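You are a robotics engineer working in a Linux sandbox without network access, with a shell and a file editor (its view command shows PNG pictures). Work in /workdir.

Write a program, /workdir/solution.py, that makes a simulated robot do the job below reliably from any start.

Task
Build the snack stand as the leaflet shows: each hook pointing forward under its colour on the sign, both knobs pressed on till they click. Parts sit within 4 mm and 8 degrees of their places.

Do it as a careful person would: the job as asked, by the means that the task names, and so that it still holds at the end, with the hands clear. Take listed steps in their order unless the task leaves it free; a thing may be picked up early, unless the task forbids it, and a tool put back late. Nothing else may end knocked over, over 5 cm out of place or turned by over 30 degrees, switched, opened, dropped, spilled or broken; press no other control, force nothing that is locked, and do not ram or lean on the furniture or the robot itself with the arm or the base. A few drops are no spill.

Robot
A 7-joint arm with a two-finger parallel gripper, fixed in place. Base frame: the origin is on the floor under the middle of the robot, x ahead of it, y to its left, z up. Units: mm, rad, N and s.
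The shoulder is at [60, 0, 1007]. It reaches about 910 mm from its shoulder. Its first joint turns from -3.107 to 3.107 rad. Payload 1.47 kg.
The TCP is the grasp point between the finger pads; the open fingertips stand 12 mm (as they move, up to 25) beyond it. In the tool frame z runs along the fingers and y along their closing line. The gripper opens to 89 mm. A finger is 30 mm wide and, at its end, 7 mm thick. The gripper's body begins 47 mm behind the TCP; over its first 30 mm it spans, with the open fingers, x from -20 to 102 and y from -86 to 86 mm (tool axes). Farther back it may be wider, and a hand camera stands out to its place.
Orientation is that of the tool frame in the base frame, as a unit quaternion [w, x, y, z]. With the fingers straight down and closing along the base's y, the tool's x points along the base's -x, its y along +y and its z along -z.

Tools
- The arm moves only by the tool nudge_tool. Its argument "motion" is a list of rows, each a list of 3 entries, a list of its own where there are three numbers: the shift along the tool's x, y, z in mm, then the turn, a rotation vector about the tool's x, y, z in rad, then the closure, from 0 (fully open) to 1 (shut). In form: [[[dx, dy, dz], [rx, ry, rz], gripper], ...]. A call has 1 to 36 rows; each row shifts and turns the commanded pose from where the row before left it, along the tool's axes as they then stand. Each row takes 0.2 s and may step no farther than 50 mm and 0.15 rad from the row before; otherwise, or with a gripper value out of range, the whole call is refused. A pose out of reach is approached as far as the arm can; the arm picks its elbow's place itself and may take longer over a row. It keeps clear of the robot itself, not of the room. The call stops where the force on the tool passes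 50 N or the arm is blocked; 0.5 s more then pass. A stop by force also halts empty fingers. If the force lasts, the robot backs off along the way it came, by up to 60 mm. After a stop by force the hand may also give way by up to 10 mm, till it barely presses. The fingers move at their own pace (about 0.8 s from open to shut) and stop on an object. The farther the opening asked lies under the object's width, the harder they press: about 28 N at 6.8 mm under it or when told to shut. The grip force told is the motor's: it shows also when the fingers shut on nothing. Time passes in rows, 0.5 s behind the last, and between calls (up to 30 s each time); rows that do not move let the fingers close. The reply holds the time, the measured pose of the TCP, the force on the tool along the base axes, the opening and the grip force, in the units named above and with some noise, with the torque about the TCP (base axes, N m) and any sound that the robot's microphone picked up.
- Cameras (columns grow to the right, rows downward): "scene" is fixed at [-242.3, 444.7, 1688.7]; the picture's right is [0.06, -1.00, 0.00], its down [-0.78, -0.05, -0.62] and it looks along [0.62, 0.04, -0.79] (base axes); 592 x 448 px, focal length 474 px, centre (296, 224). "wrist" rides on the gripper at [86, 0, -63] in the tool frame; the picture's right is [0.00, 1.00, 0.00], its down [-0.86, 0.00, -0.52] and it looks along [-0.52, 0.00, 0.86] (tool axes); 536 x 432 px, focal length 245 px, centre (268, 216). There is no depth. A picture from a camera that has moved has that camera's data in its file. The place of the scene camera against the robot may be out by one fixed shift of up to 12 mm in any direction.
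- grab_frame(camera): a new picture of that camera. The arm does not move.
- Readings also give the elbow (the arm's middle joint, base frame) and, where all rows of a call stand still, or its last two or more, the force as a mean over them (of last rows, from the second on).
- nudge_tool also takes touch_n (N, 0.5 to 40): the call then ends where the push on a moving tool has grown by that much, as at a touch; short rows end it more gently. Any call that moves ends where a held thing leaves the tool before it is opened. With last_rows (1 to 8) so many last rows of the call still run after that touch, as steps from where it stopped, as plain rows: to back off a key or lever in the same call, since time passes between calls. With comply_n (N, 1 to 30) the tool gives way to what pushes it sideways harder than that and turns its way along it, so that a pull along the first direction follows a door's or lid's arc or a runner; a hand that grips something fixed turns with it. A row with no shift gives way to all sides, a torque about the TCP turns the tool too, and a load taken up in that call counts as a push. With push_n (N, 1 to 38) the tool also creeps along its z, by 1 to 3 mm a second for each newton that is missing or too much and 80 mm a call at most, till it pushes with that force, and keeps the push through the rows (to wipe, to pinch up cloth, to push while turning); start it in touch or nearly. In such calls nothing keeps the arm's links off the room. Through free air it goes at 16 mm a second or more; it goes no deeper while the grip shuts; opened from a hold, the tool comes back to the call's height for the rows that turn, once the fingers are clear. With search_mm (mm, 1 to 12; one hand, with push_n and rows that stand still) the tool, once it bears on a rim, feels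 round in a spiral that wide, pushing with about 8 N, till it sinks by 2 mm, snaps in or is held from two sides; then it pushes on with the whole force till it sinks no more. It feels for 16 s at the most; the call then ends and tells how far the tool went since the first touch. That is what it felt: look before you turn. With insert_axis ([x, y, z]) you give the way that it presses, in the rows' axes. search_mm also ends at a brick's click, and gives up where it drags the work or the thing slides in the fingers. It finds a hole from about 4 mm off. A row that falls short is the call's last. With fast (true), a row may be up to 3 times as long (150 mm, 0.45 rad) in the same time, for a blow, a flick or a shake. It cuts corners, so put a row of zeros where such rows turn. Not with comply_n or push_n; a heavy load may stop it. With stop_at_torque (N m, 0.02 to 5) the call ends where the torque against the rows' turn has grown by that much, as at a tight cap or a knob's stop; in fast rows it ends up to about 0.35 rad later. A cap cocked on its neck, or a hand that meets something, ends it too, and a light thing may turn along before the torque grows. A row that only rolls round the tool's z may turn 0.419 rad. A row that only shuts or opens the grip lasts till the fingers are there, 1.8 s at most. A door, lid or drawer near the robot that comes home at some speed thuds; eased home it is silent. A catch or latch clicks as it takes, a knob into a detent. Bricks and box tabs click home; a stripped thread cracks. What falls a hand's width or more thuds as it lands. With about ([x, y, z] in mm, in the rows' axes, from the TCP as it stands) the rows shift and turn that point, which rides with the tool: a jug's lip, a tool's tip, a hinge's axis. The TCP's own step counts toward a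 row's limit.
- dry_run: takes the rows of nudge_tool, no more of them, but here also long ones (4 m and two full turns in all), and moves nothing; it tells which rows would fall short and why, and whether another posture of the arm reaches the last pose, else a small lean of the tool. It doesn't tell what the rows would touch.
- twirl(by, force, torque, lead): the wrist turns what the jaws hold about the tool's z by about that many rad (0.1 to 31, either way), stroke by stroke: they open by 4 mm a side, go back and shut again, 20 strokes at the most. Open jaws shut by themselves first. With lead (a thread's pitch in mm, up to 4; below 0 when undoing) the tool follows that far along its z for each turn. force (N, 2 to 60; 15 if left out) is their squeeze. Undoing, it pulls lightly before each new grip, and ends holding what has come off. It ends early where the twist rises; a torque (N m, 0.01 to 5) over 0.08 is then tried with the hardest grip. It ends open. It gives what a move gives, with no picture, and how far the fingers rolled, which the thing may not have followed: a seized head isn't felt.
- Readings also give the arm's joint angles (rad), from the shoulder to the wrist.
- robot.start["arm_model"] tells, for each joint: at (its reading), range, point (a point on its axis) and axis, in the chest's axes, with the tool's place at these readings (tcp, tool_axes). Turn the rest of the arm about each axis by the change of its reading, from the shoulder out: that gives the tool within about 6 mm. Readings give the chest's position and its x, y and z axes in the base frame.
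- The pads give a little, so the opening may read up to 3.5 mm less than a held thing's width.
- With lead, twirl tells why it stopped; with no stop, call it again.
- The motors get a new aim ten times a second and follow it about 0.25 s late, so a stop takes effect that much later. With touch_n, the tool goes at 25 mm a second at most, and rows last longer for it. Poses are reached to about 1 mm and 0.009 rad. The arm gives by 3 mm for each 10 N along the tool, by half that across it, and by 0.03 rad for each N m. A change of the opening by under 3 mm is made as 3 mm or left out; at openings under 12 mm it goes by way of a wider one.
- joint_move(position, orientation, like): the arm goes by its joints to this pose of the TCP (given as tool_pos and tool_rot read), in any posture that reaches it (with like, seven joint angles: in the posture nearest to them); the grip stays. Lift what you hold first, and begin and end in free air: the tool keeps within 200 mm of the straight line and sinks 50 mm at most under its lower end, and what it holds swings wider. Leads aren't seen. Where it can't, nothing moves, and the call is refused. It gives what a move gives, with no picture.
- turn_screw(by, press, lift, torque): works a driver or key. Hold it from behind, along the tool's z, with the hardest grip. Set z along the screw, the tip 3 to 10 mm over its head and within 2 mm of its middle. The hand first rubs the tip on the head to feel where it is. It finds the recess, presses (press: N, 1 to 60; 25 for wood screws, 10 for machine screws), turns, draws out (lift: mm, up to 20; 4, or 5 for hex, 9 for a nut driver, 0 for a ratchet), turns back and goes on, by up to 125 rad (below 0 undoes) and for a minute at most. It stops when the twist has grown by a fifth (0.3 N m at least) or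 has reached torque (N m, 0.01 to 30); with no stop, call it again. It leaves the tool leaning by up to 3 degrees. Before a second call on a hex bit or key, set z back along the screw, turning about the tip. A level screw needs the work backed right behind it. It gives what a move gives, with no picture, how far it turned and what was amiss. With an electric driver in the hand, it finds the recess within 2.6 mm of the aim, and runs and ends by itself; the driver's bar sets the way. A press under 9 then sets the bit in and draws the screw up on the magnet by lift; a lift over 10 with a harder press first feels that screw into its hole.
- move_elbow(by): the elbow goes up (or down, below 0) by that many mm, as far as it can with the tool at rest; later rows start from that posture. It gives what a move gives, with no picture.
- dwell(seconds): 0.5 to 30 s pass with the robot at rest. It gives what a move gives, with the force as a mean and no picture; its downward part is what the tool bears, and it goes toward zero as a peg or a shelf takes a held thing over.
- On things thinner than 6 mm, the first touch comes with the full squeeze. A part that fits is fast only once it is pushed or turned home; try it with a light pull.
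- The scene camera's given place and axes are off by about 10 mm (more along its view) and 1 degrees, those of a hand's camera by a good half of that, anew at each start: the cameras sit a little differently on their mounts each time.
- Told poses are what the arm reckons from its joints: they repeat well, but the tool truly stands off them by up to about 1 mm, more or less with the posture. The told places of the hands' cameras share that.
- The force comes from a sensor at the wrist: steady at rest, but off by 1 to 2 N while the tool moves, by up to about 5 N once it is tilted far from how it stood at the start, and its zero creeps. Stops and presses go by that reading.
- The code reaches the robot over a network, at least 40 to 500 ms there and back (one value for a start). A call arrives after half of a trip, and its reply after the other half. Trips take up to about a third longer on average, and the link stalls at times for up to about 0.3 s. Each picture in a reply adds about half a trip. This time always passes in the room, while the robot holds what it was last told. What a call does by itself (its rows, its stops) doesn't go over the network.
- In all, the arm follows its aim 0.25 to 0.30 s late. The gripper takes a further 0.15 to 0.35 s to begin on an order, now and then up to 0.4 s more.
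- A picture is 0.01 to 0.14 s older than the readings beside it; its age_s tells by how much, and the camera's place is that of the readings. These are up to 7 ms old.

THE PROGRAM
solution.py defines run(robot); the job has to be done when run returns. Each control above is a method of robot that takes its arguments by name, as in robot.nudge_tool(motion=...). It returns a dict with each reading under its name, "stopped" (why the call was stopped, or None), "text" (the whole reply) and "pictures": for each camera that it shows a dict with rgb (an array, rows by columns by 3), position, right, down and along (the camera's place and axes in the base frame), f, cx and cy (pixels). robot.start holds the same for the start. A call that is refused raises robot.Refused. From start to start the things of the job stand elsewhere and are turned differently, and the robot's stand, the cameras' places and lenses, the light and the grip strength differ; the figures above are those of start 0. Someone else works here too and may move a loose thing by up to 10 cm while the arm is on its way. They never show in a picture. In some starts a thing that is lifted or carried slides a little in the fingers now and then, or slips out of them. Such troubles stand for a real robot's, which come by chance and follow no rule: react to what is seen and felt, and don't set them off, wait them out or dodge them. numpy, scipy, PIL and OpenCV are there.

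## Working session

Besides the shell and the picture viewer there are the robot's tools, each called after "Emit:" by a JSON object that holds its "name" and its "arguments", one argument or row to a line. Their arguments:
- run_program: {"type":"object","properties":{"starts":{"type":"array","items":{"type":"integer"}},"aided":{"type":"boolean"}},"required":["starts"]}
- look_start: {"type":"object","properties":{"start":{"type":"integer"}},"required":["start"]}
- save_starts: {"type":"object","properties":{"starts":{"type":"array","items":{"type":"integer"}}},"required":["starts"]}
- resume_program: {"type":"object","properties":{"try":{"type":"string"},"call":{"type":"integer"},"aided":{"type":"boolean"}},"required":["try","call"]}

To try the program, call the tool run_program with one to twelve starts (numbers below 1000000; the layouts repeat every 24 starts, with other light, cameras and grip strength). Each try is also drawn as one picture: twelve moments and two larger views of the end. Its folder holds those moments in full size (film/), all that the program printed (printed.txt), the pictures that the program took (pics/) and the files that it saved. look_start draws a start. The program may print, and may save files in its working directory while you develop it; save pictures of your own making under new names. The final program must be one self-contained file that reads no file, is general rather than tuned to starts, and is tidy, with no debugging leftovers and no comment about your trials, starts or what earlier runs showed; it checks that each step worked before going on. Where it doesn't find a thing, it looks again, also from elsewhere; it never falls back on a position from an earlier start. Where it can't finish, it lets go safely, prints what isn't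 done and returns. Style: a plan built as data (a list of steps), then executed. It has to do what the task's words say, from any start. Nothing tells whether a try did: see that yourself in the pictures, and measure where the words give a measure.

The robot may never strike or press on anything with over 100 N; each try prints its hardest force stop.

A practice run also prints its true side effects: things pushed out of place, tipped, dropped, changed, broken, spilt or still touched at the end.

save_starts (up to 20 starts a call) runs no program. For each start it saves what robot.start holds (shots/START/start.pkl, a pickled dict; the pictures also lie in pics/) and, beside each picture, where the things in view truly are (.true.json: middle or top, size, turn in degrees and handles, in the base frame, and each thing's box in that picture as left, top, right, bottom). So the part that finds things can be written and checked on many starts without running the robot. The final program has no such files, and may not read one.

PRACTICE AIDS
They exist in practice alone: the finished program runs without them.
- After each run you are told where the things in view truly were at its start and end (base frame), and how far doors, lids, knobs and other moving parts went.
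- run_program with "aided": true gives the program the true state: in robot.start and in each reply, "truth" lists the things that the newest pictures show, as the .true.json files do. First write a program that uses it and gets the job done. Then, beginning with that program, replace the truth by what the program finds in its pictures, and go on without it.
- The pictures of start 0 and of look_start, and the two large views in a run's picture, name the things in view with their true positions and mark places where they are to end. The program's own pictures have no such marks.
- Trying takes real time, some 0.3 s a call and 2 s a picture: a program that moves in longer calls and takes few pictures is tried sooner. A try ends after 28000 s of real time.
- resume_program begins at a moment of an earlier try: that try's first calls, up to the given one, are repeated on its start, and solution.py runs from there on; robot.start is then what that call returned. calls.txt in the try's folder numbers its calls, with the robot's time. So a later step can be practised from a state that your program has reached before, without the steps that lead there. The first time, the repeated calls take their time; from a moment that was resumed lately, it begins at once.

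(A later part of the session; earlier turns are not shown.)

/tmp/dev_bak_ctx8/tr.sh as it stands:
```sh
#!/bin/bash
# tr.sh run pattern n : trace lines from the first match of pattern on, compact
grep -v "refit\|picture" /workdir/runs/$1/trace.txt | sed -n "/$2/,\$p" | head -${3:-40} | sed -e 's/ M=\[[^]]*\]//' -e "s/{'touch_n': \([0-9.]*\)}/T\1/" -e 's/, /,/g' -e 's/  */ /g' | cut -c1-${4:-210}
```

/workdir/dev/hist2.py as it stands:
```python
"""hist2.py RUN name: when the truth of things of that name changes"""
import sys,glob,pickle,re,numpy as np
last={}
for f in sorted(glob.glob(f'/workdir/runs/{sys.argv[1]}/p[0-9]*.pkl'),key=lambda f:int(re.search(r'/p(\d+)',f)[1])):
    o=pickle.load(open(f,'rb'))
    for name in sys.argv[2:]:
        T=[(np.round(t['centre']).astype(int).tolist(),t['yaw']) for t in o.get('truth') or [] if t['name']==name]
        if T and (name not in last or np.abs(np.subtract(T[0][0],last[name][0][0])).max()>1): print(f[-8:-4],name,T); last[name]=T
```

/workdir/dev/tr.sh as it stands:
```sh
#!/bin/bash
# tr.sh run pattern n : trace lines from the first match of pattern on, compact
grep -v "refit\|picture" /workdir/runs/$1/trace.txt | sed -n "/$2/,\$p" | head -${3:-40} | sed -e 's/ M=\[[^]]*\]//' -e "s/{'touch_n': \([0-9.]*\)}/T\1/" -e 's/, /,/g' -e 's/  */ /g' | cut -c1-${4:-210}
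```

View /workdir/runs/022_start13/film.png

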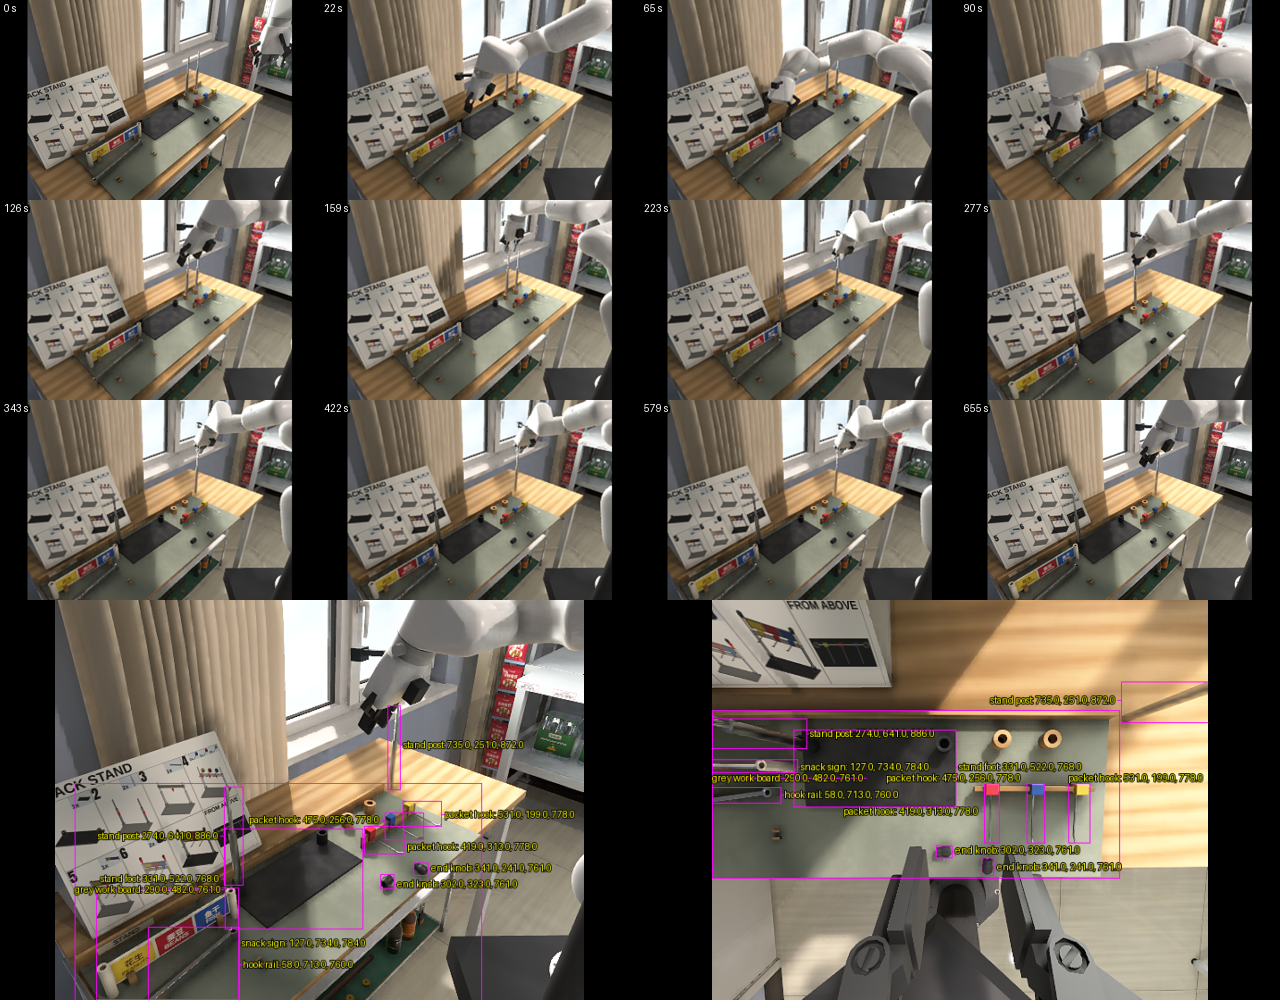

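```bash
cd /workdir/dev; cat > t2.sh <<'EOF'
#!/bin/bash
/workdir/dev/tr.sh "$1" "$2" ${3:-20} 400 | sed -e 's/ q=\[[^]]*\]//; s/ ez=[0-9]*//; s/ t=[0-9.]*//' | cut -c1-${4:-170}
EOF
chmod +x t2.sh; ./t2.sh 022_start13 "===== fit the right post" 17; echo; ./t2.sh 022_start16 "===== fit the right post" 24
```

```text
===== fit the right post call 106 cpu 33
 #107 nudge11 p=[648.5,217.2,1046.5] F=[-0.5,-0.1,0.5] o=88.3/0.0
 #109 nudge6 p=[573.5,191.1,967.1] F=[-1.5,-0.6,0.9] o=88.3/0.0
IDENT post True [320.2,109.9,1.3] [1,-1,7] [0.64,0.7] | est-true [-1.5,0.5,0.9] true [322.0,109.0,132.0] yaw -45.0 tilt 0
PICK post cost 0.2 (0,0,228) spot [0.0,0.0,8.0] tilt 0.52 -> 0.52 goal [125.0,100.0,5.5] [0,0,1440]
 #111 nudge1 p=[574.0,191.2,967.2] F=[-1.5,-0.8,1.0] o=36.0/0.1
 #112 nudge6 p=[707.8,242.0,1024.0] F=[-0.9,-0.2,0.7] o=36.0/0.0
 #114 nudge1 p=[707.2,241.8,1024.6] F=[-1.0,-0.5,0.6] o=36.0/0.1
 #115 nudge12 T4 p=[729.2,251.7,984.7] F=[-1.3,-0.7,0.8] o=36.0/0.0
 #116 nudge1 p=[728.4,251.6,984.8] F=[-0.7,-0.7,0.7] o=8.0/28.8
 #117 nudge9 T12 p=[729.3,251.1,1028.8] F=[-1.1,-0.6,-0.5] o=8.0/28.3
 #118 nudge7 p=[556.2,336.3,1031.6] F=[10.8,-7.2,-7.1] o=8.8/28.2
HELD post off 55.6 vs grip [-7.04 -1.46 1.81] [ 2.83 166.15 1.07] 0.36/90 | est-true [-15.5,-2.1,29.2] true [153.0,63.0,148.0] yaw -57.0 tilt 7
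 #120 nudge1 p=[552.4,341.6,1062.3] F=[-0.8,-0.6,-2.6] o=8.0/28.2
 #121 joint0 p=[552.3,342.1,1062.0] F=[-0.9,-0.6,-0.1] o=8.0/28.1
 #122 nudge2 p=[589.7,382.9,1040.8] F=[-0.7,-0.2,-1.0] o=8.0/27.6
HELD post off 48.8 vs grip [-0.76 -0.19 -0.04] [-0.72 20.38 -0.33] 0.37/71 | est-true [-5.9,-10.3,39.9] true [132.0,101.0,150.0] yaw -58.0 tilt 6

===== fit the right post call 96 cpu 30
 #97 nudge11 p=[584.4,215.2,1037.4] F=[-0.1,0.2,0.1] o=88.8/0.1
 #99 joint0 p=[584.2,216.3,1038.0] F=[-0.4,0.0,0.0] o=88.8/0.0
 #100 nudge3 p=[661.0,246.7,1031.2] F=[-0.2,0.0,0.2] o=88.8/0.0
IDENT post True [320.3,110.3,1.1] [1,0,-25] [0.61,0.53] | est-true [0.9,0.2,1.5] true [319.0,110.0,131.0] yaw -45.0 tilt 0
PICK post cost 0.1 (0,0,228) spot [0.0,0.0,8.0] tilt 0.26 -> 0.26 goal [125.0,100.0,5.5] [0,0,1440]
 #102 nudge1 p=[660.5,247.3,1031.1] F=[-0.4,0.1,0.0] o=36.0/0.0
 #103 nudge1 p=[648.1,245.0,1029.3] F=[-0.3,0.2,0.3] o=36.0/0.1
 #105 nudge1 p=[648.0,246.0,1029.0] F=[-0.4,-0.2,-0.1] o=36.0/0.0
 #106 nudge12 T4 p=[659.5,250.6,985.4] F=[-0.4,0.1,0.0] o=36.0/0.0
 #107 nudge1 p=[659.4,250.3,985.7] F=[-0.5,0.2,0.0] o=8.0/28.0
 #108 nudge9 T12 p=[659.1,250.3,1030.4] F=[-0.3,0.3,-1.1] o=8.0/28.2
 #109 nudge7 p=[479.8,343.9,1036.4] F=[-0.4,0.0,-0.8] o=8.0/28.2
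HELD post off 18.4 vs grip [ 0.42 -0.06 0.11] [-3.99 48.88 -0.86] 0.53/97 | est-true [0.4,-2.6,18.4] true [127.0,58.0,165.0] yaw -39.0 tilt 4
 #111 nudge2 p=[514.5,380.0,1036.0] F=[-0.7,-0.4,-0.3] o=8.0/27.9
HELD post off 22.7 vs grip [0.8 0.25 0.05] [ 1.74 -13.81 0.54] 0.55/104 | est-true [0.9,3.5,18.3] true [124.0,90.0,165.0] yaw -40.0 tilt 5
 #113 nudge1 p=[513.0,379.9,1035.5] F=[-0.9,-0.9,-0.8] o=8.0/28.0
HELD post off 5.1 vs grip [-1.34 -0.24 0.07] [-1.67 5.4 -0.46] 0.37/103 | est-true [1.4,9.7,17.1] true [123.0,90.0,165.0] yaw -41.0 tilt 5
 #115 nudge1 p=[516.1,381.3,1036.7] F=[0.0,-0.2,-0.7] o=8.0/27.7
HELD post off 3.3 vs grip [-1.65 -0.14 0.23] [-0.03 15.03 0.04] 0.36/91 | est-true [2.0,10.3,17.1] true [123.0,91.0,166.0] yaw -41.0 tilt 7
 #117 nudge3 T4 p=[516.5,381.9,1026.1] F=[-0.4,0.0,-1.1] o=8.0/27.5
 #118 nudge1 T6 p=[515.5,381.5,1027.1] F=[-0.4,0.0,-0.9] o=8.0/28.0
 #119 nudge11 T4 p=[515.0,381.2,1009.8] F=[-0.3,0.1,-1.0] o=8.0/28.1
 #120 nudge3 T4 p=[515.6,381.4,1007.6] F=[0.0,0.2,0.0] o=8.0/27.8 stopped in row 3: TOUCH
```

```bash
cd /workdir/dev
grep -v "refit\|  #" ../runs/022_start11/trace.txt | grep -A2 "===== fit the rail" | head -3 | cut -c1-170;  grep -v "refit\|  #" ../runs/022_start20/trace.txt | grep -A6 "INJECTED" | cut -c1-190; echo; grep -v "refit\|  #" ../runs/022_start2/trace.txt | grep -A12 "===== check the hooks" | head -14| cut -c1-190; grep -v "refit" ../runs/022_start2/trace.txt | grep -B9 "did not close on the sign" | head -10 | sed -e 's/ q=\[[^]]*\]//; s/ ez=[0-9]*//; s/ t=[0-9.]*//; s/ M=\[[^]]*\]//' | cut -c1-190;  grep "IDENT sign" ../runs/022_start2/trace.txt | tail -3 | cut -c1-190
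```

```text
===== fit the rail call 158 cpu 37
IDENT rail True [-86.2, -160.3, -2.0] [1457, -2, 5] [0.6, 0.64] | est-true [264.0, -40.0, -11.7] true [-350.0, -131.0, 11.0] yaw -52.0 tilt 0
fit the rail: no grip on the rail
fit the left post: INJECTED drop
HOME twist 0.0
IDENT post True [-6.0, -14.8, 14.1] [-2096, -248, -2096] [0.45, 0.59, 0.45, 0.47, 0.38, 0.32] | est-true [1.4, -6.9, -1.4] true [120.0, 23.0, 15.0] yaw -118.0 tilt 87
===== fit the left post call 92 cpu 35
IDENT post True [-2.8, -12.6, 12.5] [-2103, -237, -2103] [0.44, 0.39] | est-true [4.9, -6.2, -3.0] true [120.0, 23.0, 15.0] yaw -118.0 tilt 87
PICK post cost 3.5 (0, 0, 135) spot [11.0, 0.0, 21.0] tilt 0.26 -> 1.31 goal [-125.0, 100.0, 5.5] [0, 0, -1309]
IDENT post True [-1.0, -17.8, 11.2] [-2090, -259, -2090] [0.4, 0.46] | est-true [6.1, -8.6, -4.2] true [120.0, 23.0, 15.0] yaw -118.0 tilt 87

===== check the hooks call 355 cpu 74
IDENT hook True [75.0, 99.9, 198.2] [38, 1, 12] [0.75, 0.64] | est-true [0.7, 1.0, -1.1] true [75.0, 54.0, 183.0] yaw -90.0 tilt 3
check the hooks: the right hook is not seen in its place
HOME twist 0.1
===== fit the right hook call 366 cpu 75
IDENT hook True [75.1, 100.2, 197.9] [30, -6, 11] [0.75, 0.61] | est-true [1.0, 1.2, -1.0] true [75.0, 54.0, 183.0] yaw -90.0 tilt 3
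HOME twist 0.0
===== check the hooks call 371 cpu 76
IDENT hook True [-79.7, 99.9, 198.0] [-7, -14, 11] [0.7, 0.65] | est-true [0.2, 0.6, -0.2] true [-79.0, 54.0, 184.0] yaw -90.0 tilt 0
IDENT hook True [75.0, 99.9, 198.3] [32, 0, 13] [0.75, 0.63] | est-true [0.8, 0.9, -0.7] true [75.0, 54.0, 183.0] yaw -90.0 tilt 3
check the hooks: the right hook is not seen in its place
HOME twist 0.1
===== fit the right hook call 387 cpu 78
IDENT hook True [74.9, 99.8, 198.7] [40, 2, 11] [0.75, 0.65] | est-true [0.6, 1.0, -0.7] true [75.0, 54.0, 183.0] yaw -90.0 tilt 3
PICK sign cost 9.4 (-45, 0, 45) spot [11.0, 0.0, 17.0] tilt 0.26 -> 1.57 goal [0.0, 100.0, 212.5] [0, 0, 3142]
  #459 nudge1  p=[516.0, 218.3, 914.5] F=[0.1, 0.4, -2.1] o=76.8/0.1
  #460 nudge16  p=[460.2, 275.5, 820.3] F=[0.2, 0.1, -2.0] o=76.8/0.2
  #461 picture wrist
  #462 nudge1  p=[460.7, 275.1, 820.0] F=[0.1, 0.4, -2.1] o=76.8/0.0
  #463 nudge12 {'touch_n': 4} p=[460.2, 262.9, 777.6] F=[0.1, 0.5, -2.1] o=76.8/0.0
  #464 nudge1  p=[460.2, 263.1, 778.0] F=[-0.1, 0.6, -2.3] o=52.0/27.7
  #465 nudge1  p=[460.4, 263.1, 777.3] F=[0.2, 0.2, -2.3] o=77.2/0.0
  #466 nudge2  p=[460.3, 275.5, 820.8] F=[0.5, 0.2, -2.2] o=77.2/0.0
fit the sign: the fingers did not close on the sign
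IDENT sign True [-295.6, 68.7, 8.8] [1571, 3, 3] [0.47, 0.6] | est-true [-0.2, -1.1, 0.3] true [-295.0, 35.0, 9.0] yaw -90.0 tilt 90
IDENT sign True [-295.4, 67.6, 8.8] [1571, 3, 3] [0.43, 0.62] | est-true [-1.0, -0.1, 0.3] true [-294.0, 33.0, 9.0] yaw -90.0 tilt 90
IDENT sign True [-294.9, 66.9, 8.8] [1571, 5, 5] [0.39, 0.6] | est-true [-0.4, -0.9, 0.3] true [-294.0, 33.0, 9.0] yaw -90.0 tilt 90
```

```bash
cd /workdir/dev; grep -v "refit\|  #\|HOME" ../runs/022_start15/trace.txt | grep -A16 "right hook: INJECTED" | cut -c1-200
```

```text
fit the right hook: INJECTED drop
IDENT hook True [123.4, 43.6, 16.7] [1260, -1176, 1260] [0.5, 0.55, 0.51, 0.49] | est-true [-1.8, 0.6, -0.3] true [169.0, 61.0, 17.0] yaw 42.0 tilt 90
===== fit the right hook call 384 cpu 76
IDENT hook True [123.3, 43.5, 16.2] [1263, -1173, 1263] [0.52, 0.52] | est-true [-2.0, 0.8, -0.8] true [169.0, 61.0, 17.0] yaw 42.0 tilt 90
PICK hook cost 5.0 (5, 0, -4) spot [-7.0, 0.0, 15.0] tilt 0.26 -> 1.31 goal [78.0, 100.0, 199.5] [0, 0, 0]
HELD hook off 2.3 vs grip [-1.5  -1.03 -0.42] [-2.73  9.27  2.67] 0.60/165 | est-true [0.2, -0.2, 0.0] true [77.0, 3.0, 217.0] yaw -45.0 tilt 1
HELD hook off 1.6 vs grip [-1.97 -0.94  0.06] [ 4.55 -1.07 -3.81] 0.58/165 | est-true [0.7, -0.4, -0.7] true [79.0, 55.0, 217.0] yaw -45.0 tilt 1
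MISPLACED [[-0.1, 0.2]]
LOWERED left 28.5 of 24 [82.0, 99.3, 228.0] [12, -10, -8]
HELD hook off 1.8 vs grip [-2.52 -1.16  0.42] [ -8.13  -3.07 -17.34] 0.59/168 | est-true [-0.5, 0.2, -2.3] true [79.0, 55.0, 219.0] yaw -46.0 tilt 1
MISPLACED [[-0.4, 0.1]]
LOWERED left 29.3 of 24 [84.0, 100.5, 228.8] [13, -1, -8]
HELD hook off 3.3 vs grip [-2.35  0.2   0.29] [ 3.38  0.43 19.5 ] 0.52/141 | est-true [-0.3, -0.1, -0.1] true [82.0, 55.0, 220.0] yaw -45.0 tilt 1
HELD hook off 0.3 vs grip [-2.25  0.15  0.31] [ 0.7  -4.18 19.51] 0.52/142 | est-true [0.3, 0.8, -0.5] true [80.0, 54.0, 218.0] yaw -45.0 tilt 1
MISPLACED [[-0.1, 1.4]]
LOWERED left 24.5 of 24 [85.4, 99.2, 224.0] [17, -9, -18]
HELD hook off 0.5 vs grip [-2.15  0.26  0.24] [ 4.52 -3.09 23.36] 0.52/142 | est-true [-0.2, 0.9, 0.1] true [82.0, 53.0, 218.0] yaw -46.0 tilt 1
```

```bash
cd /workdir/dev; wc -l p*.py debug.py trace.py inject.py; cat p0_geom.py p1_shape.py p2_parts.py
```

```text
   98 p0_geom.py
  155 p1_shape.py
  106 p2_parts.py
  218 p3_vision.py
   82 p4_scan.py
  379 p5_plan.py
  128 p6_arm.py
  623 p7_job.py
   22 debug.py
   53 trace.py
   26 inject.py
 1890 total
"""Builds the snack stand: posts, rail, hooks, sign and knobs, in the leaflet's order.

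Things are found by fitting the edges of their models to the pictures. Grips, routes and
viewpoints are chosen against the same models. Units are mm, rad and N; poses are 4 x 4 matrices.
"""

import copy
import itertools
import math
from contextlib import suppress
from dataclasses import dataclass, field
from functools import cache, cached_property, reduce
from typing import Callable

import cv2
import numpy as np
from scipy.spatial.transform import Rotation

# ---------------------------------------------------------------- geometry

X, Y, UP = np.eye(3)
FINGERS_DOWN = np.diag([1.0, -1.0, -1.0])


def norm(v):
    return np.linalg.norm(v, axis=-1)


def dot(a, b):
    return (a * b).sum(-1)


def unit(v):
    return np.asarray(v, float) / np.maximum(norm(v), 1e-12)[..., None]


def wrap(angle):
    return (angle + math.pi) % math.tau - math.pi


def around(count):
    """So many angles, evenly spread over a full turn."""
    return np.arange(count) * math.tau / count


def turn(vector):
    return Rotation.from_rotvec(vector).as_matrix()


def rotvec(matrix):
    return Rotation.from_matrix(matrix[..., :3, :3]).as_rotvec()


def frame(origin=(0, 0, 0), axes=None):
    pose = np.eye(4)
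    pose[:3, 3] = origin
    if axes is not None:
        pose[:3, :3] = axes
    return pose


def spin(angle, axis=UP):
    return frame(axes=turn(axis * angle))


inverse = np.linalg.inv


def apply(pose, points):
    return np.asarray(points, float) @ pose[:3, :3].T + pose[:3, 3]


def shifted(pose, by):
    moved = np.array(pose)
    moved[..., :3, 3] += by
    return moved


def turned_about(pose, point, vector):
    """A pose turned about one of its points, by a rotation vector of the room."""
    pivot = apply(pose, point)
    return frame(pivot, turn(vector)) @ frame(-pivot) @ pose


def bearing_of(v):
    return math.atan2(v[1], v[0])


def swing(start, end):
    """The shortest turn from one direction to another, as a rotation vector."""
    hinge = np.cross(start, end)
    return (unit(hinge) if norm(hinge) > 1e-9 else X) * math.atan2(norm(hinge), dot(start, end))


def tool_axes(bearing, tilt=0.0):
    """Camera side towards the bearing, fingers swung that way from straight down by tilt."""
    return turn(UP * bearing) @ turn(-Y * tilt) @ FINGERS_DOWN


# ---------------------------------------------------------------- shapes

SKIN = 0.2


class Block:
    """A box between two corners."""

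    def __init__(self, low, high):
        self.low, self.high = np.array(low, float), np.array(high, float)

    def corners(self):
        return np.array([np.where(k, self.high, self.low) for k in np.ndindex(2, 2, 2)])

    def prisms(self):
        return [(frame((self.low + self.high) / 2), [*(self.high - self.low) / 2, 0])]

    def outline(self, eye):
        c = self.corners()
        return [c[[i, i + bit]] for i in range(8) for bit in (1, 2, 4) if not i & bit]

    def hides(self, points, eye):
        ray = eye - points
        ray[np.abs(ray) < 1e-9] = 1e-9
        a, b = (self.low + SKIN - points) / ray, (self.high - SKIN - points) / ray
        return np.maximum(np.minimum(a, b).max(1), 0) < np.minimum(np.maximum(a, b).min(1), 1)


class Turned:
    """A solid of revolution; the profile lists (height, radius) along the axis."""

    def __init__(self, base, profile, axis=UP, rims=None):
        self.base, self.axis, self.profile = np.array(base, float), unit(axis), profile
        self.rims = profile if rims is None else rims
        self.side = unit(np.cross(self.axis, [0.36, 0.8, 0.1]))
        self.spans = [(a, b) for a, b in zip(profile, profile[1:]) if b[0] > a[0]]

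    def circle(self, height, radius, count=25):
        angle = np.linspace(0, math.tau, count)[:, None]
        across = np.cos(angle) * self.side + np.sin(angle) * np.cross(self.axis, self.side)
        return self.base + height * self.axis + radius * across

    def corners(self):
        return np.vstack([self.circle(h, r, 13) for h, r in self.profile])

    def prisms(self):
        axes = turn(swing(UP, self.axis))
        return [(frame(self.base + self.axis * (h0 + h1) / 2, axes), [0, 0, (h1 - h0) / 2, max(r0, r1)])
                for (h0, r0), (h1, r1) in self.spans]

    def outline(self, eye):
        lines = [self.circle(h, r) for h, r in self.rims]
        height = (eye - self.base) @ self.axis
        out = eye - self.base - height * self.axis
        for (h0, r0), (h1, r1) in self.spans:
            cos = (r0 + (r1 - r0) * (height - h0) / (h1 - h0)) / max(norm(out), 1e-9)
            if abs(cos) < 1:
                for sin in (math.sqrt(1 - cos * cos), -math.sqrt(1 - cos * cos)):
                    way = cos * unit(out) + sin * np.cross(self.axis, unit(out))
                    lines.append(self.base + np.outer([h0, h1], self.axis) + np.outer([r0, r1], way))
        return lines

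    def hides(self, points, eye):
        start, ray = points - self.base, eye - points
        h, rise = start @ self.axis, ray @ self.axis + 1e-9
        start, ray = start - np.outer(h, self.axis), ray - np.outer(rise, self.axis)
        hidden = np.zeros(len(points), bool)
        for (h0, r0), (h1, r1) in self.spans:
            slope = (r1 - r0) / (h1 - h0)
            ta, tb = (h0 + SKIN - h) / rise, (h1 - SKIN - h) / rise
            t0, t1 = np.maximum(np.minimum(ta, tb), 0), np.minimum(np.maximum(ta, tb), 1)
            radius, growth = r0 - SKIN + slope * (h - h0), slope * rise
            a = dot(ray, ray) - growth ** 2 + 1e-12
            b = dot(start, ray) - radius * growth
            c = dot(start, start) - radius ** 2
            for t in (t0, t1, np.clip(-b / a, t0, t1)):
                hidden |= (t0 < t1) & (a * t * t + 2 * b * t + c < 0)
        return hidden


@dataclass
class Hull:
    """Boxes and cylinders to keep apart: their frames, and their half sizes with their radius."""
    frames: np.ndarray
    sizes: np.ndarray

    def __add__(self, other):
        return Hull(np.concatenate([self.frames, other.frames]), np.concatenate([self.sizes, other.sizes]))

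    def at(self, pose):
        return Hull(pose @ self.frames, self.sizes)

    @cached_property
    def bounds(self):
        return self.sizes[:, :3] + self.sizes[:, 3:] * [1, 1, 0]

    def gaps(self, poses, other, far=20.0):
        """The gap to the other hull, up to far, when this one is carried to each of the poses."""
        poses = np.reshape(poses, (-1, 1, 4, 4))
        if len(poses) > 64:
            return np.concatenate([self.gaps(half, other, far) for half in np.array_split(poses, 2)])
        frames = poses @ self.frames
        back = inverse(other.frames)[:, :3]
        local = (frames[..., 3] @ back.reshape(-1, 4).T).reshape(*frames.shape[:2], len(back), 3)
        rough = norm(np.maximum(np.abs(local) - other.bounds, 0)) - norm(self.bounds)[:, None]
        pose, own, its = np.nonzero(rough < far)
        a, b = frames[pose, own, :3].swapaxes(1, 2), other.frames[its, :3].swapaxes(1, 2)
        crosses = np.cross(a[:, :3, None], b[:, None, :3]).reshape(-1, 9, 3)
        ways = unit(np.concatenate([a[:, :3], b[:, :3], crosses + 1e-6], 1))
        room = np.abs(dot(ways, (a - b)[:, 3:]))
        for axes, size in ((a[:, :3], self.sizes[own]), (b[:, :3], other.sizes[its])):
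            cos = np.abs(ways @ axes.swapaxes(1, 2))
            room -= dot(cos, size[:, None, :3]) + size[:, 3:] * np.sqrt(np.maximum(1 - cos[..., 2] ** 2, 0))
        gaps = np.full(len(frames), far)
        np.minimum.at(gaps, pose, room.max(1, initial=-np.inf))
        return gaps


class Shape:
    """Solids, marks (polylines) that show on their faces, and rough solids with no known edges."""

    def __init__(self, solids, marks=(), rough=()):
        self.solids, self.bulk = list(solids), [*solids, *rough]
        self.marks = [np.array(m, float) for m in marks]
        self.corners = np.vstack([s.corners() for s in self.bulk])
        self.middle = (self.corners.min(0) + self.corners.max(0)) / 2
        self.radius = norm(self.corners - self.middle).max()
        self.hull = Hull(*map(np.array, zip(*(p for s in self.bulk for p in s.prisms()))))

    def outline(self, eye, pitch):
        """Points along the edges seen from the eye, pitch radians apart, with their tangents."""
        points, tangents = [np.zeros((0, 3))], [np.zeros((0, 3))]
        for line in [e for s in self.solids for e in s.outline(eye)] + self.marks:
            legs = np.diff(line, axis=0)
            sight = line[:-1] + legs / 2 - eye
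            seen = norm(np.cross(legs, sight)) / dot(sight, sight)
            run = np.r_[0, np.cumsum(seen + 1e-9)]
            count = min(int(run[-1] / pitch + 0.3), 40)
            at = (np.arange(count) + 0.5) * run[-1] / max(count, 1)
            leg = np.searchsorted(run, at) - 1
            points.append(line[leg] + legs[leg] * ((at - run[leg]) / np.diff(run)[leg])[:, None])
            tangents.append(unit(legs[leg]))
        return np.vstack(points), np.vstack(tangents)

    def hides(self, points, eye):
        near = norm(np.cross(unit(points - eye), self.middle - eye)) < self.radius
        if near.any():
            near[near] = np.any([solid.hides(points[near], eye) for solid in self.bulk], 0)
        return near


def ring(centre, radius):
    return Turned(centre, [(0, radius)]).circle(0, radius)


# ---------------------------------------------------------------- the kit
# The board's frame has its origin in the middle of its top, x to the right and y to the back.

BOARD_HALF, BOARD_THICKNESS = np.array([440.0, 160.0]), 9.0
PLATE_LOW, PLATE_HIGH = np.array([-144.7, -14.5, 0]), np.array([144.7, 129.3, 5])
STAND_Y, SOCKET_TOP = 100.0, 37.5
POST_LENGTH, POST_SHOULDER = 263.0, 160.0
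RAIL_HEIGHT, SIGN_HEIGHT, KNOB_LENGTH = 22.0, 70.0, 28.0
HOOK_CROWN, HOOK_HEIGHT = 12.0, 30.0
SIDES, FIELDS = (-125.0, 125.0), (-78.0, 0.0, 78.0)

POSTS_KEPT = [(230, 110, 0), (320, 110, 0)]
HOOKS_KEPT = [(210, 20, 45), (290, 20, 45), (370, 20, 45)]
SIGN_KEPT = (-295, 60, 0)

POST_SEAT = 5.5
RAIL_SEAT = POST_SEAT + POST_SHOULDER
SIGN_SEAT = RAIL_SEAT + RAIL_HEIGHT
HOOK_SEAT = SIGN_SEAT + HOOK_CROWN
KNOB_SEAT = SIGN_SEAT + SIGN_HEIGHT


def field_border(x):
    return [(x + side * 35.7, -2.5, z) for side, z in ((-1, 21.5), (1, 21.5), (1, 66), (-1, 66), (-1, 21.5))]


def rectangle(low, high):
    return [(a[0], b[1], 0) for a, b in ((low, low), (high, low), (high, high), (low, high), (low, low))]


def holders(y, gap, height):
    return [Block((x - 7, y + side * (gap + 2.5) - 2.5, 0), (x + 7, y + side * (gap + 2.5) + 2.5, height))
            for x in (-385, -205) for side in (-1, 1)]


def ground(points):
    """The height of the table, the board or the foot's plate at points of the board's frame."""
    flat = points[..., :2]
    on_plate = ((flat > PLATE_LOW[:2]) & (flat < PLATE_HIGH[:2])).all(-1)
    return np.where((np.abs(flat) < BOARD_HALF).all(-1), on_plate * PLATE_HIGH[2], -BOARD_THICKNESS)


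SLABS = Shape([Block((*-BOARD_HALF, -BOARD_THICKNESS), (*BOARD_HALF, 0)), Block(PLATE_LOW, PLATE_HIGH)],
              rough=[Block((-700, -300, -40), (700, 500, -BOARD_THICKNESS))])
FIXTURES = Shape([Block((-440, 152, 0), (440, 160, 25)), Block((180, 16, 0), (400, 24, 33)),
                  *(Turned(at, [(0, 16), (30, 16)]) for at in POSTS_KEPT),
                  *(Turned((x, STAND_Y, 0), [(PLATE_HIGH[2], 14), (SOCKET_TOP, 14)]) for x in SIDES),
                  *holders(-70, 5, 10), *holders(60, 3, 30)],
                 rough=[Block((-700, 330, 0), (700, 500, 600))])
BOARD = Shape(SLABS.solids + FIXTURES.solids,
              [ring((x, STAND_Y, SOCKET_TOP), r) for x in SIDES for r in (8.3, 10.1)])
BOARD_PLAN = Shape([], [rectangle(-BOARD_HALF, (440, 152)), *[rectangle(PLATE_LOW, PLATE_HIGH)] * 2],
                   [Block((*-BOARD_HALF, -BOARD_THICKNESS), (*BOARD_HALF, -1))])
LEAFLET = Shape([Block((-210, 0, 0), (210, 2, 303))], rough=[Block((-208, 3, 20), (208, 50, 298))])
LEAFLET_AT = frame((-342, 172, -8), turn(-X * 0.52))

POST = Shape([Turned((0, 0, 0), [(0, 7.8), (POST_SHOULDER, 7.8), (POST_SHOULDER, 3.9), (257, 3.9),
                                 (POST_LENGTH, 1.4)],
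                     rims=[(0, 7.8), (POST_SHOULDER, 7.8), (POST_LENGTH, 1.4)])])
RAIL = Shape([Block((-117, -4.2, 0), (117, 4.2, RAIL_HEIGHT)),
              *(Turned((x, 0, 0), [(0, 9), (RAIL_HEIGHT, 9)]) for x in SIDES)],
             [ring((x, 0, z), 4.2) for x in SIDES for z in (0, RAIL_HEIGHT)])
HOOK = Shape([Block((-10.8, -9.6, -HOOK_CROWN), (10.8, 9.6, 0)),
              Block((-10.8, -9.6, -HOOK_HEIGHT), (10.8, -5, -1)),
              Block((-10.8, 5, -HOOK_HEIGHT), (10.8, 9.6, -1)),
              Turned((0, -9.6, -20.4), [(0, 1.3), (78, 1.3)], -Y, []),
              Turned((0, -87.6, -20.4), [(0, 1.3), (13.4, 1.3)], (0, -12, 6), [(13.4, 1.3)])])
SIGN = Shape([Block((-117, -2.4, 20.5), (117, 2.4, 69.5)),
              *(Turned((x, 0, 0), [(0, 9.3), (SIGN_HEIGHT, 9.3)]) for x in SIDES)],
             [*(ring((x, 0, z), 4.6) for x in SIDES for z in (0, SIGN_HEIGHT)), *map(field_border, FIELDS)])
KNOB = Shape([Turned((0, 0, 0), [(0, 9.2), (11.2, 9.2), (14.2, 11.3), (23, 11.3), (KNOB_LENGTH, 7)],
                     rims=[(0, 9.2), (23, 11.3), (KNOB_LENGTH, 7)])],
             [ring((0, 0, 0), 5.5)])

# ---------------------------------------------------------------- the hand, in the tool frame

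FULL_OPENING = 88.8
LENS = np.array([86.0, 0.0, -63.0])
HAND_BODY = [Block((-24, -52, -80), (24, 52, -45)), Block((-34, -50, -150), (34, 50, -80)),
             Block((-50, -19, -120), (-22, 19, -78)), Turned((0, 0, 0), [(-300, 55), (-150, 55)])]
HAND_CAMERA = [Block((74, -14, -92), (104, 14, -52)), Block((30, -6, -122), (76, 6, -78))]
FINGER = ((15, 7, 0, 9), (15, 13, 9, 40), (12, 24, 36, 55), (7, 48, 52, 100))


def finger_reach(opening):
    """How far the fingertips stand beyond the TCP."""
    return 25 - 13 * (opening / FULL_OPENING) ** 2


def fingers(narrow, wide):
    """Blocks round all that the fingers sweep between two openings."""
    blocks = []
    for (half_width, thickness, front, back), side in itertools.product(FINGER, (-1, 1)):
        inner, outer = sorted((side * narrow / 2, side * (wide / 2 + thickness)))
        blocks.append(Block((-half_width, inner, finger_reach(wide) - back),
                            (half_width, outer, finger_reach(narrow) - front)))
    return blocks


@cache
def hand_hull(narrow, wide, back=0):
    """All that the hand sweeps between two openings, and as it draws back by so much."""
    camera = [Block(block.low - back * UP, block.high) for block in HAND_CAMERA]
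    return Shape([], rough=HAND_BODY + camera + fingers(narrow, wide)).hull
```

```bash
cd /workdir/dev; cat p3_vision.py
```

```text
# ---------------------------------------------------------------- seeing

def sample(image, pixels, order=cv2.INTER_LINEAR):
    return cv2.remap(image, np.asarray(pixels, np.float32), None, order, borderMode=cv2.BORDER_REPLICATE)


def slopes_of(image):
    return [cv2.Scharr(image, -1, *way, scale=1 / 32) for way in ((1, 0), (0, 1))]


def clearness_of(across, along, gain):
    """From 0 to 1: how surely a picture that changes so, across and along a line, has an edge there."""
    clear = np.maximum(across - along, 0) * gain
    return clear ** 2 / (clear ** 2 + 1)


@dataclass(eq=False)
class Body:
    """A shape at a pose in the room or, when held, in the tool frame."""
    shape: Shape
    pose: np.ndarray
    held: bool = False

    def seen_in(self, view):
        return view.tool @ self.pose if self.held else self.pose

    @property
    def middle(self):
        return apply(self.pose, self.shape.middle)

    @property
    def hull(self):
        return self.shape.hull.at(self.pose)


@dataclass(eq=False)
class Mount:
    """How a camera truly sits, in the frame in which it is said to sit."""
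    pose: np.ndarray = field(default_factory=frame)


class Camera:
    """A camera at some moment, with the tool's pose and opening at that moment."""

    def __init__(self, picture, mount, tool, opening):
        axes = np.array([picture[k] for k in ("right", "down", "along")], float).T
        self.told = frame(picture["position"], Rotation.from_matrix(axes).as_matrix())
        self.focal, self.centre = float(picture["f"]), np.array([picture["cx"], picture["cy"]]) - 0.5
        self.size = np.array(np.shape(picture["rgb"])[1::-1])
        self.mount, self.tool = mount, tool
        self.hand = Body(Shape([], rough=HAND_BODY + fingers(opening - 1, opening + 2)), frame(), True)

    @property
    def pose(self):
        return self.told @ self.mount.pose

    @property
    def eye(self):
        return self.pose[:3, 3]

    def carried_to(self, tool):
        moved = copy.copy(self)
        moved.tool, moved.told = tool, tool @ inverse(self.tool) @ self.told
        return moved

    def project(self, points):
        local = apply(inverse(self.pose), points)
        return local[..., :2] / np.maximum(local[..., 2:], 1e-3) * self.focal + self.centre

    def on_level(self, pixels, height):
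        flat = (pixels - self.centre) / self.focal
        rays = np.concatenate([flat, np.ones_like(flat[..., :1])], -1) @ self.pose[:3, :3].T
        return self.eye + rays * (height - self.eye[2]) / np.minimum(rays[..., 2:], -1e-3)

    def shows(self, points, others=()):
        """Which of the points lie in the picture, hidden neither by the hand nor by the others."""
        pixels = self.project(points)
        clear = ((pixels > 3) & (pixels < self.size - 4)).all(1)
        for body in [self.hand, *others]:
            into = inverse(body.seen_in(self))
            clear[clear] = ~body.shape.hides(apply(into, points[clear]), apply(into, self.eye))
        return clear


class View(Camera):
    """A camera with its picture."""

    def __init__(self, picture, mount, tool, opening):
        super().__init__(picture, mount, tool, opening)
        self.rgb = np.asarray(picture["rgb"], np.float32)
        self.soft = cv2.GaussianBlur(self.rgb, (0, 0), 0.8)
        self.gain = 1 / (0.035 * cv2.GaussianBlur(self.rgb.mean(2), (0, 0), 5) + 1.2)
        self.slopes = slopes_of(self.soft)

    def edges(self, body, others=(), spacing=3.0):
        """The body's visible edge points: in the room, in the picture, and their normals there."""
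        pose = body.seen_in(self)
        points, tangents = body.shape.outline(apply(inverse(pose), self.eye), spacing / self.focal)
        points, tangents = apply(pose, points), tangents @ pose[:3, :3].T
        clear = self.shows(points, [body, *(o for o in others if o is not body)])
        points, tangents = points[clear], tangents[clear]
        pixels = self.project(points)
        along = unit(self.project(points + 0.1 * tangents) - pixels)
        return points, pixels, along[:, ::-1] * [1, -1]

    def crossings(self, pixels, normals, reach):
        """Offsets along the normals at which the picture has edges, and their clearness."""
        steps = np.arange(-reach - 1, reach + 2.0)
        lines = pixels[:, None] + steps[:, None] * normals[:, None]
        aside = normals[:, None, ::-1] * [2, -2]
        gx, gy = (sum(sample(s, lines + k * aside, cv2.INTER_CUBIC) for k in (-1, 0, 1)) / 3 for s in self.slopes)
        nx, ny = normals[:, 0, None, None], normals[:, 1, None, None]
        across, along = (np.sqrt((g ** 2).mean(2)) for g in (gx * nx + gy * ny, gx * ny - gy * nx))
        before, here, after = across[:, :-2], across[:, 1:-1], across[:, 2:]
        offsets = steps[1:-1] + np.clip((after - before) / (4 * here - 2 * (before + after) + 1e-9), -0.5, 0.5)
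        clearness = clearness_of(here, along[:, 1:-1], 2.2 * sample(self.gain, pixels[:, None]))
        return offsets, (here >= before) * (here > after) * clearness

    def sensitivity(self, points, normals, pivot, axes):
        """Pixels moved along the normals for a shift along, and a turn about, the axes."""
        local = apply(inverse(self.pose), points)
        push = np.c_[normals, -dot(normals, local[:, :2]) / local[:, 2]] * (self.focal / local[:, 2:])
        push = push @ self.pose[:3, :3].T
        return np.c_[push @ axes, np.cross(points - pivot, push) @ axes]


class Freedom:
    """How far a body or a mount may be off: shifts (mm) and turns (rad) in axes at a pivot."""

    def __init__(self, owner, shifts=(0, 0, 0), turns=(0, 0, 0), pivot=(0, 0, 0), axes=None):
        self.owner, self.start = owner, owner.pose
        self.hub = frame(apply(owner.pose, pivot), owner.pose[:3, :3] if axes is None else axes)
        spread = np.r_[shifts, turns].astype(float)
        self.spread = np.diag(spread)[:, spread > 0]

    def set(self, amounts):
        step = self.spread @ amounts
        self.owner.pose = self.hub @ frame(step[:3], turn(step[3:])) @ inverse(self.hub) @ self.start
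        self.pivot = apply(self.hub, step[:3])

    def effect(self, view, body, points, normals):
        if self.owner is view.mount:
            base, sign = view.told, -1
        else:
            base, sign = view.tool if body.held else frame(), self.owner is body
        axes = base[:3, :3] @ self.hub[:3, :3]
        return sign * view.sensitivity(points, normals, apply(base, self.pivot), axes) @ self.spread


def agreement(moves, offsets, clearness, blur):
    return clearness * np.exp(-0.5 * ((offsets - moves[:, None]) / blur) ** 2)


def settle(slopes, offsets, clearness, known, step, blurs):
    """Robust least squares from a first step; gives the step and how well the edges then agree."""
    for blur in blurs:
        votes = agreement(slopes @ step, offsets, clearness, blur)
        total = votes.sum(1) + 1e-9
        weighted = slopes.T * (total / (total + 0.5) / blur ** 2)
        step = np.linalg.solve(weighted @ slopes + np.eye(len(step)),
                               weighted @ ((votes * offsets).sum(1) / total) - known)
    score = agreement(slopes @ step, offsets, clearness, blurs[-1]).max(1).sum()
    return step, score - 0.5 * norm(known + step) ** 2


def promising_steps(slopes, offsets, clearness, reach, count):
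    """The best of many trial steps, scored against widened edges."""
    blur = max(1.2, reach / 8)
    grid = np.arange(-reach - 1, reach + 2)
    table = np.stack([agreement(np.full(len(slopes), g), offsets, clearness, blur).max(1) for g in grid], 1)
    table[:, [0, -1]] = 0
    rows = np.arange(0, len(slopes), 1 + len(slopes) // 500)
    random = np.random.default_rng(0)
    steps = np.zeros((1, slopes.shape[1]))
    for width in (1.0, 0.4, 0.15):
        seeds = steps[random.integers(len(steps), size=1500)]
        steps = np.vstack([steps, seeds + width * random.normal(size=seeds.shape)])
        cells = np.clip(np.rint(steps @ slopes[rows].T).astype(int) + reach + 1, 0, len(grid) - 1)
        steps = steps[np.argsort(0.5 * (steps ** 2).sum(1) - table[rows, cells].sum(1))[:40]]
    return steps[::len(steps) // count], blur


def fit(views, bodies, freedoms, others=(), reach=8):
    """Moves what is free until the bodies' edges lie on those of the pictures."""
    sizes = np.cumsum([f.spread.shape[1] for f in freedoms])
    amounts = np.zeros(sizes[-1])
    for span in (reach, 4, 3, 0):
        for freedom, part in zip(freedoms, np.split(amounts, sizes[:-1])):
            freedom.set(part)
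        found = []
        for view in views if span else ():
            for body in bodies:
                points, pixels, normals = view.edges(body, [*bodies, *others])
                if len(points):
                    slopes = np.hstack([f.effect(view, body, points, normals) for f in freedoms])
                    found.append((slopes, *view.crossings(pixels, normals, span)))
        if not found:
            break
        slopes, offsets, clearness = (np.vstack(column) for column in zip(*found))
        steps, blurs = [0 * amounts], [1.2, 0.9, 0.8, 0.8]
        if span > 4:
            steps, blur = promising_steps(slopes, offsets, clearness, span, 5)
            blurs = np.geomspace(blur, 1.0, 6)
        tries = [settle(slopes, offsets, clearness, amounts, step, blurs) for step in steps]
        amounts = amounts + max(tries, key=lambda t: t[1])[0]


def support(views, body, others=()):
    """The share of a body's visible edges that the pictures bear out, and the count of points."""
    marks = [np.zeros(0)]
    for view in views:
        points, pixels, normals = view.edges(body, others)
        if len(points):
            marks.append(agreement(np.zeros(len(points)), *view.crossings(pixels, normals, 2), 0.8).max(1))
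    marks = np.concatenate(marks)
    return marks.sum() / (len(marks) + 5), len(marks)
```

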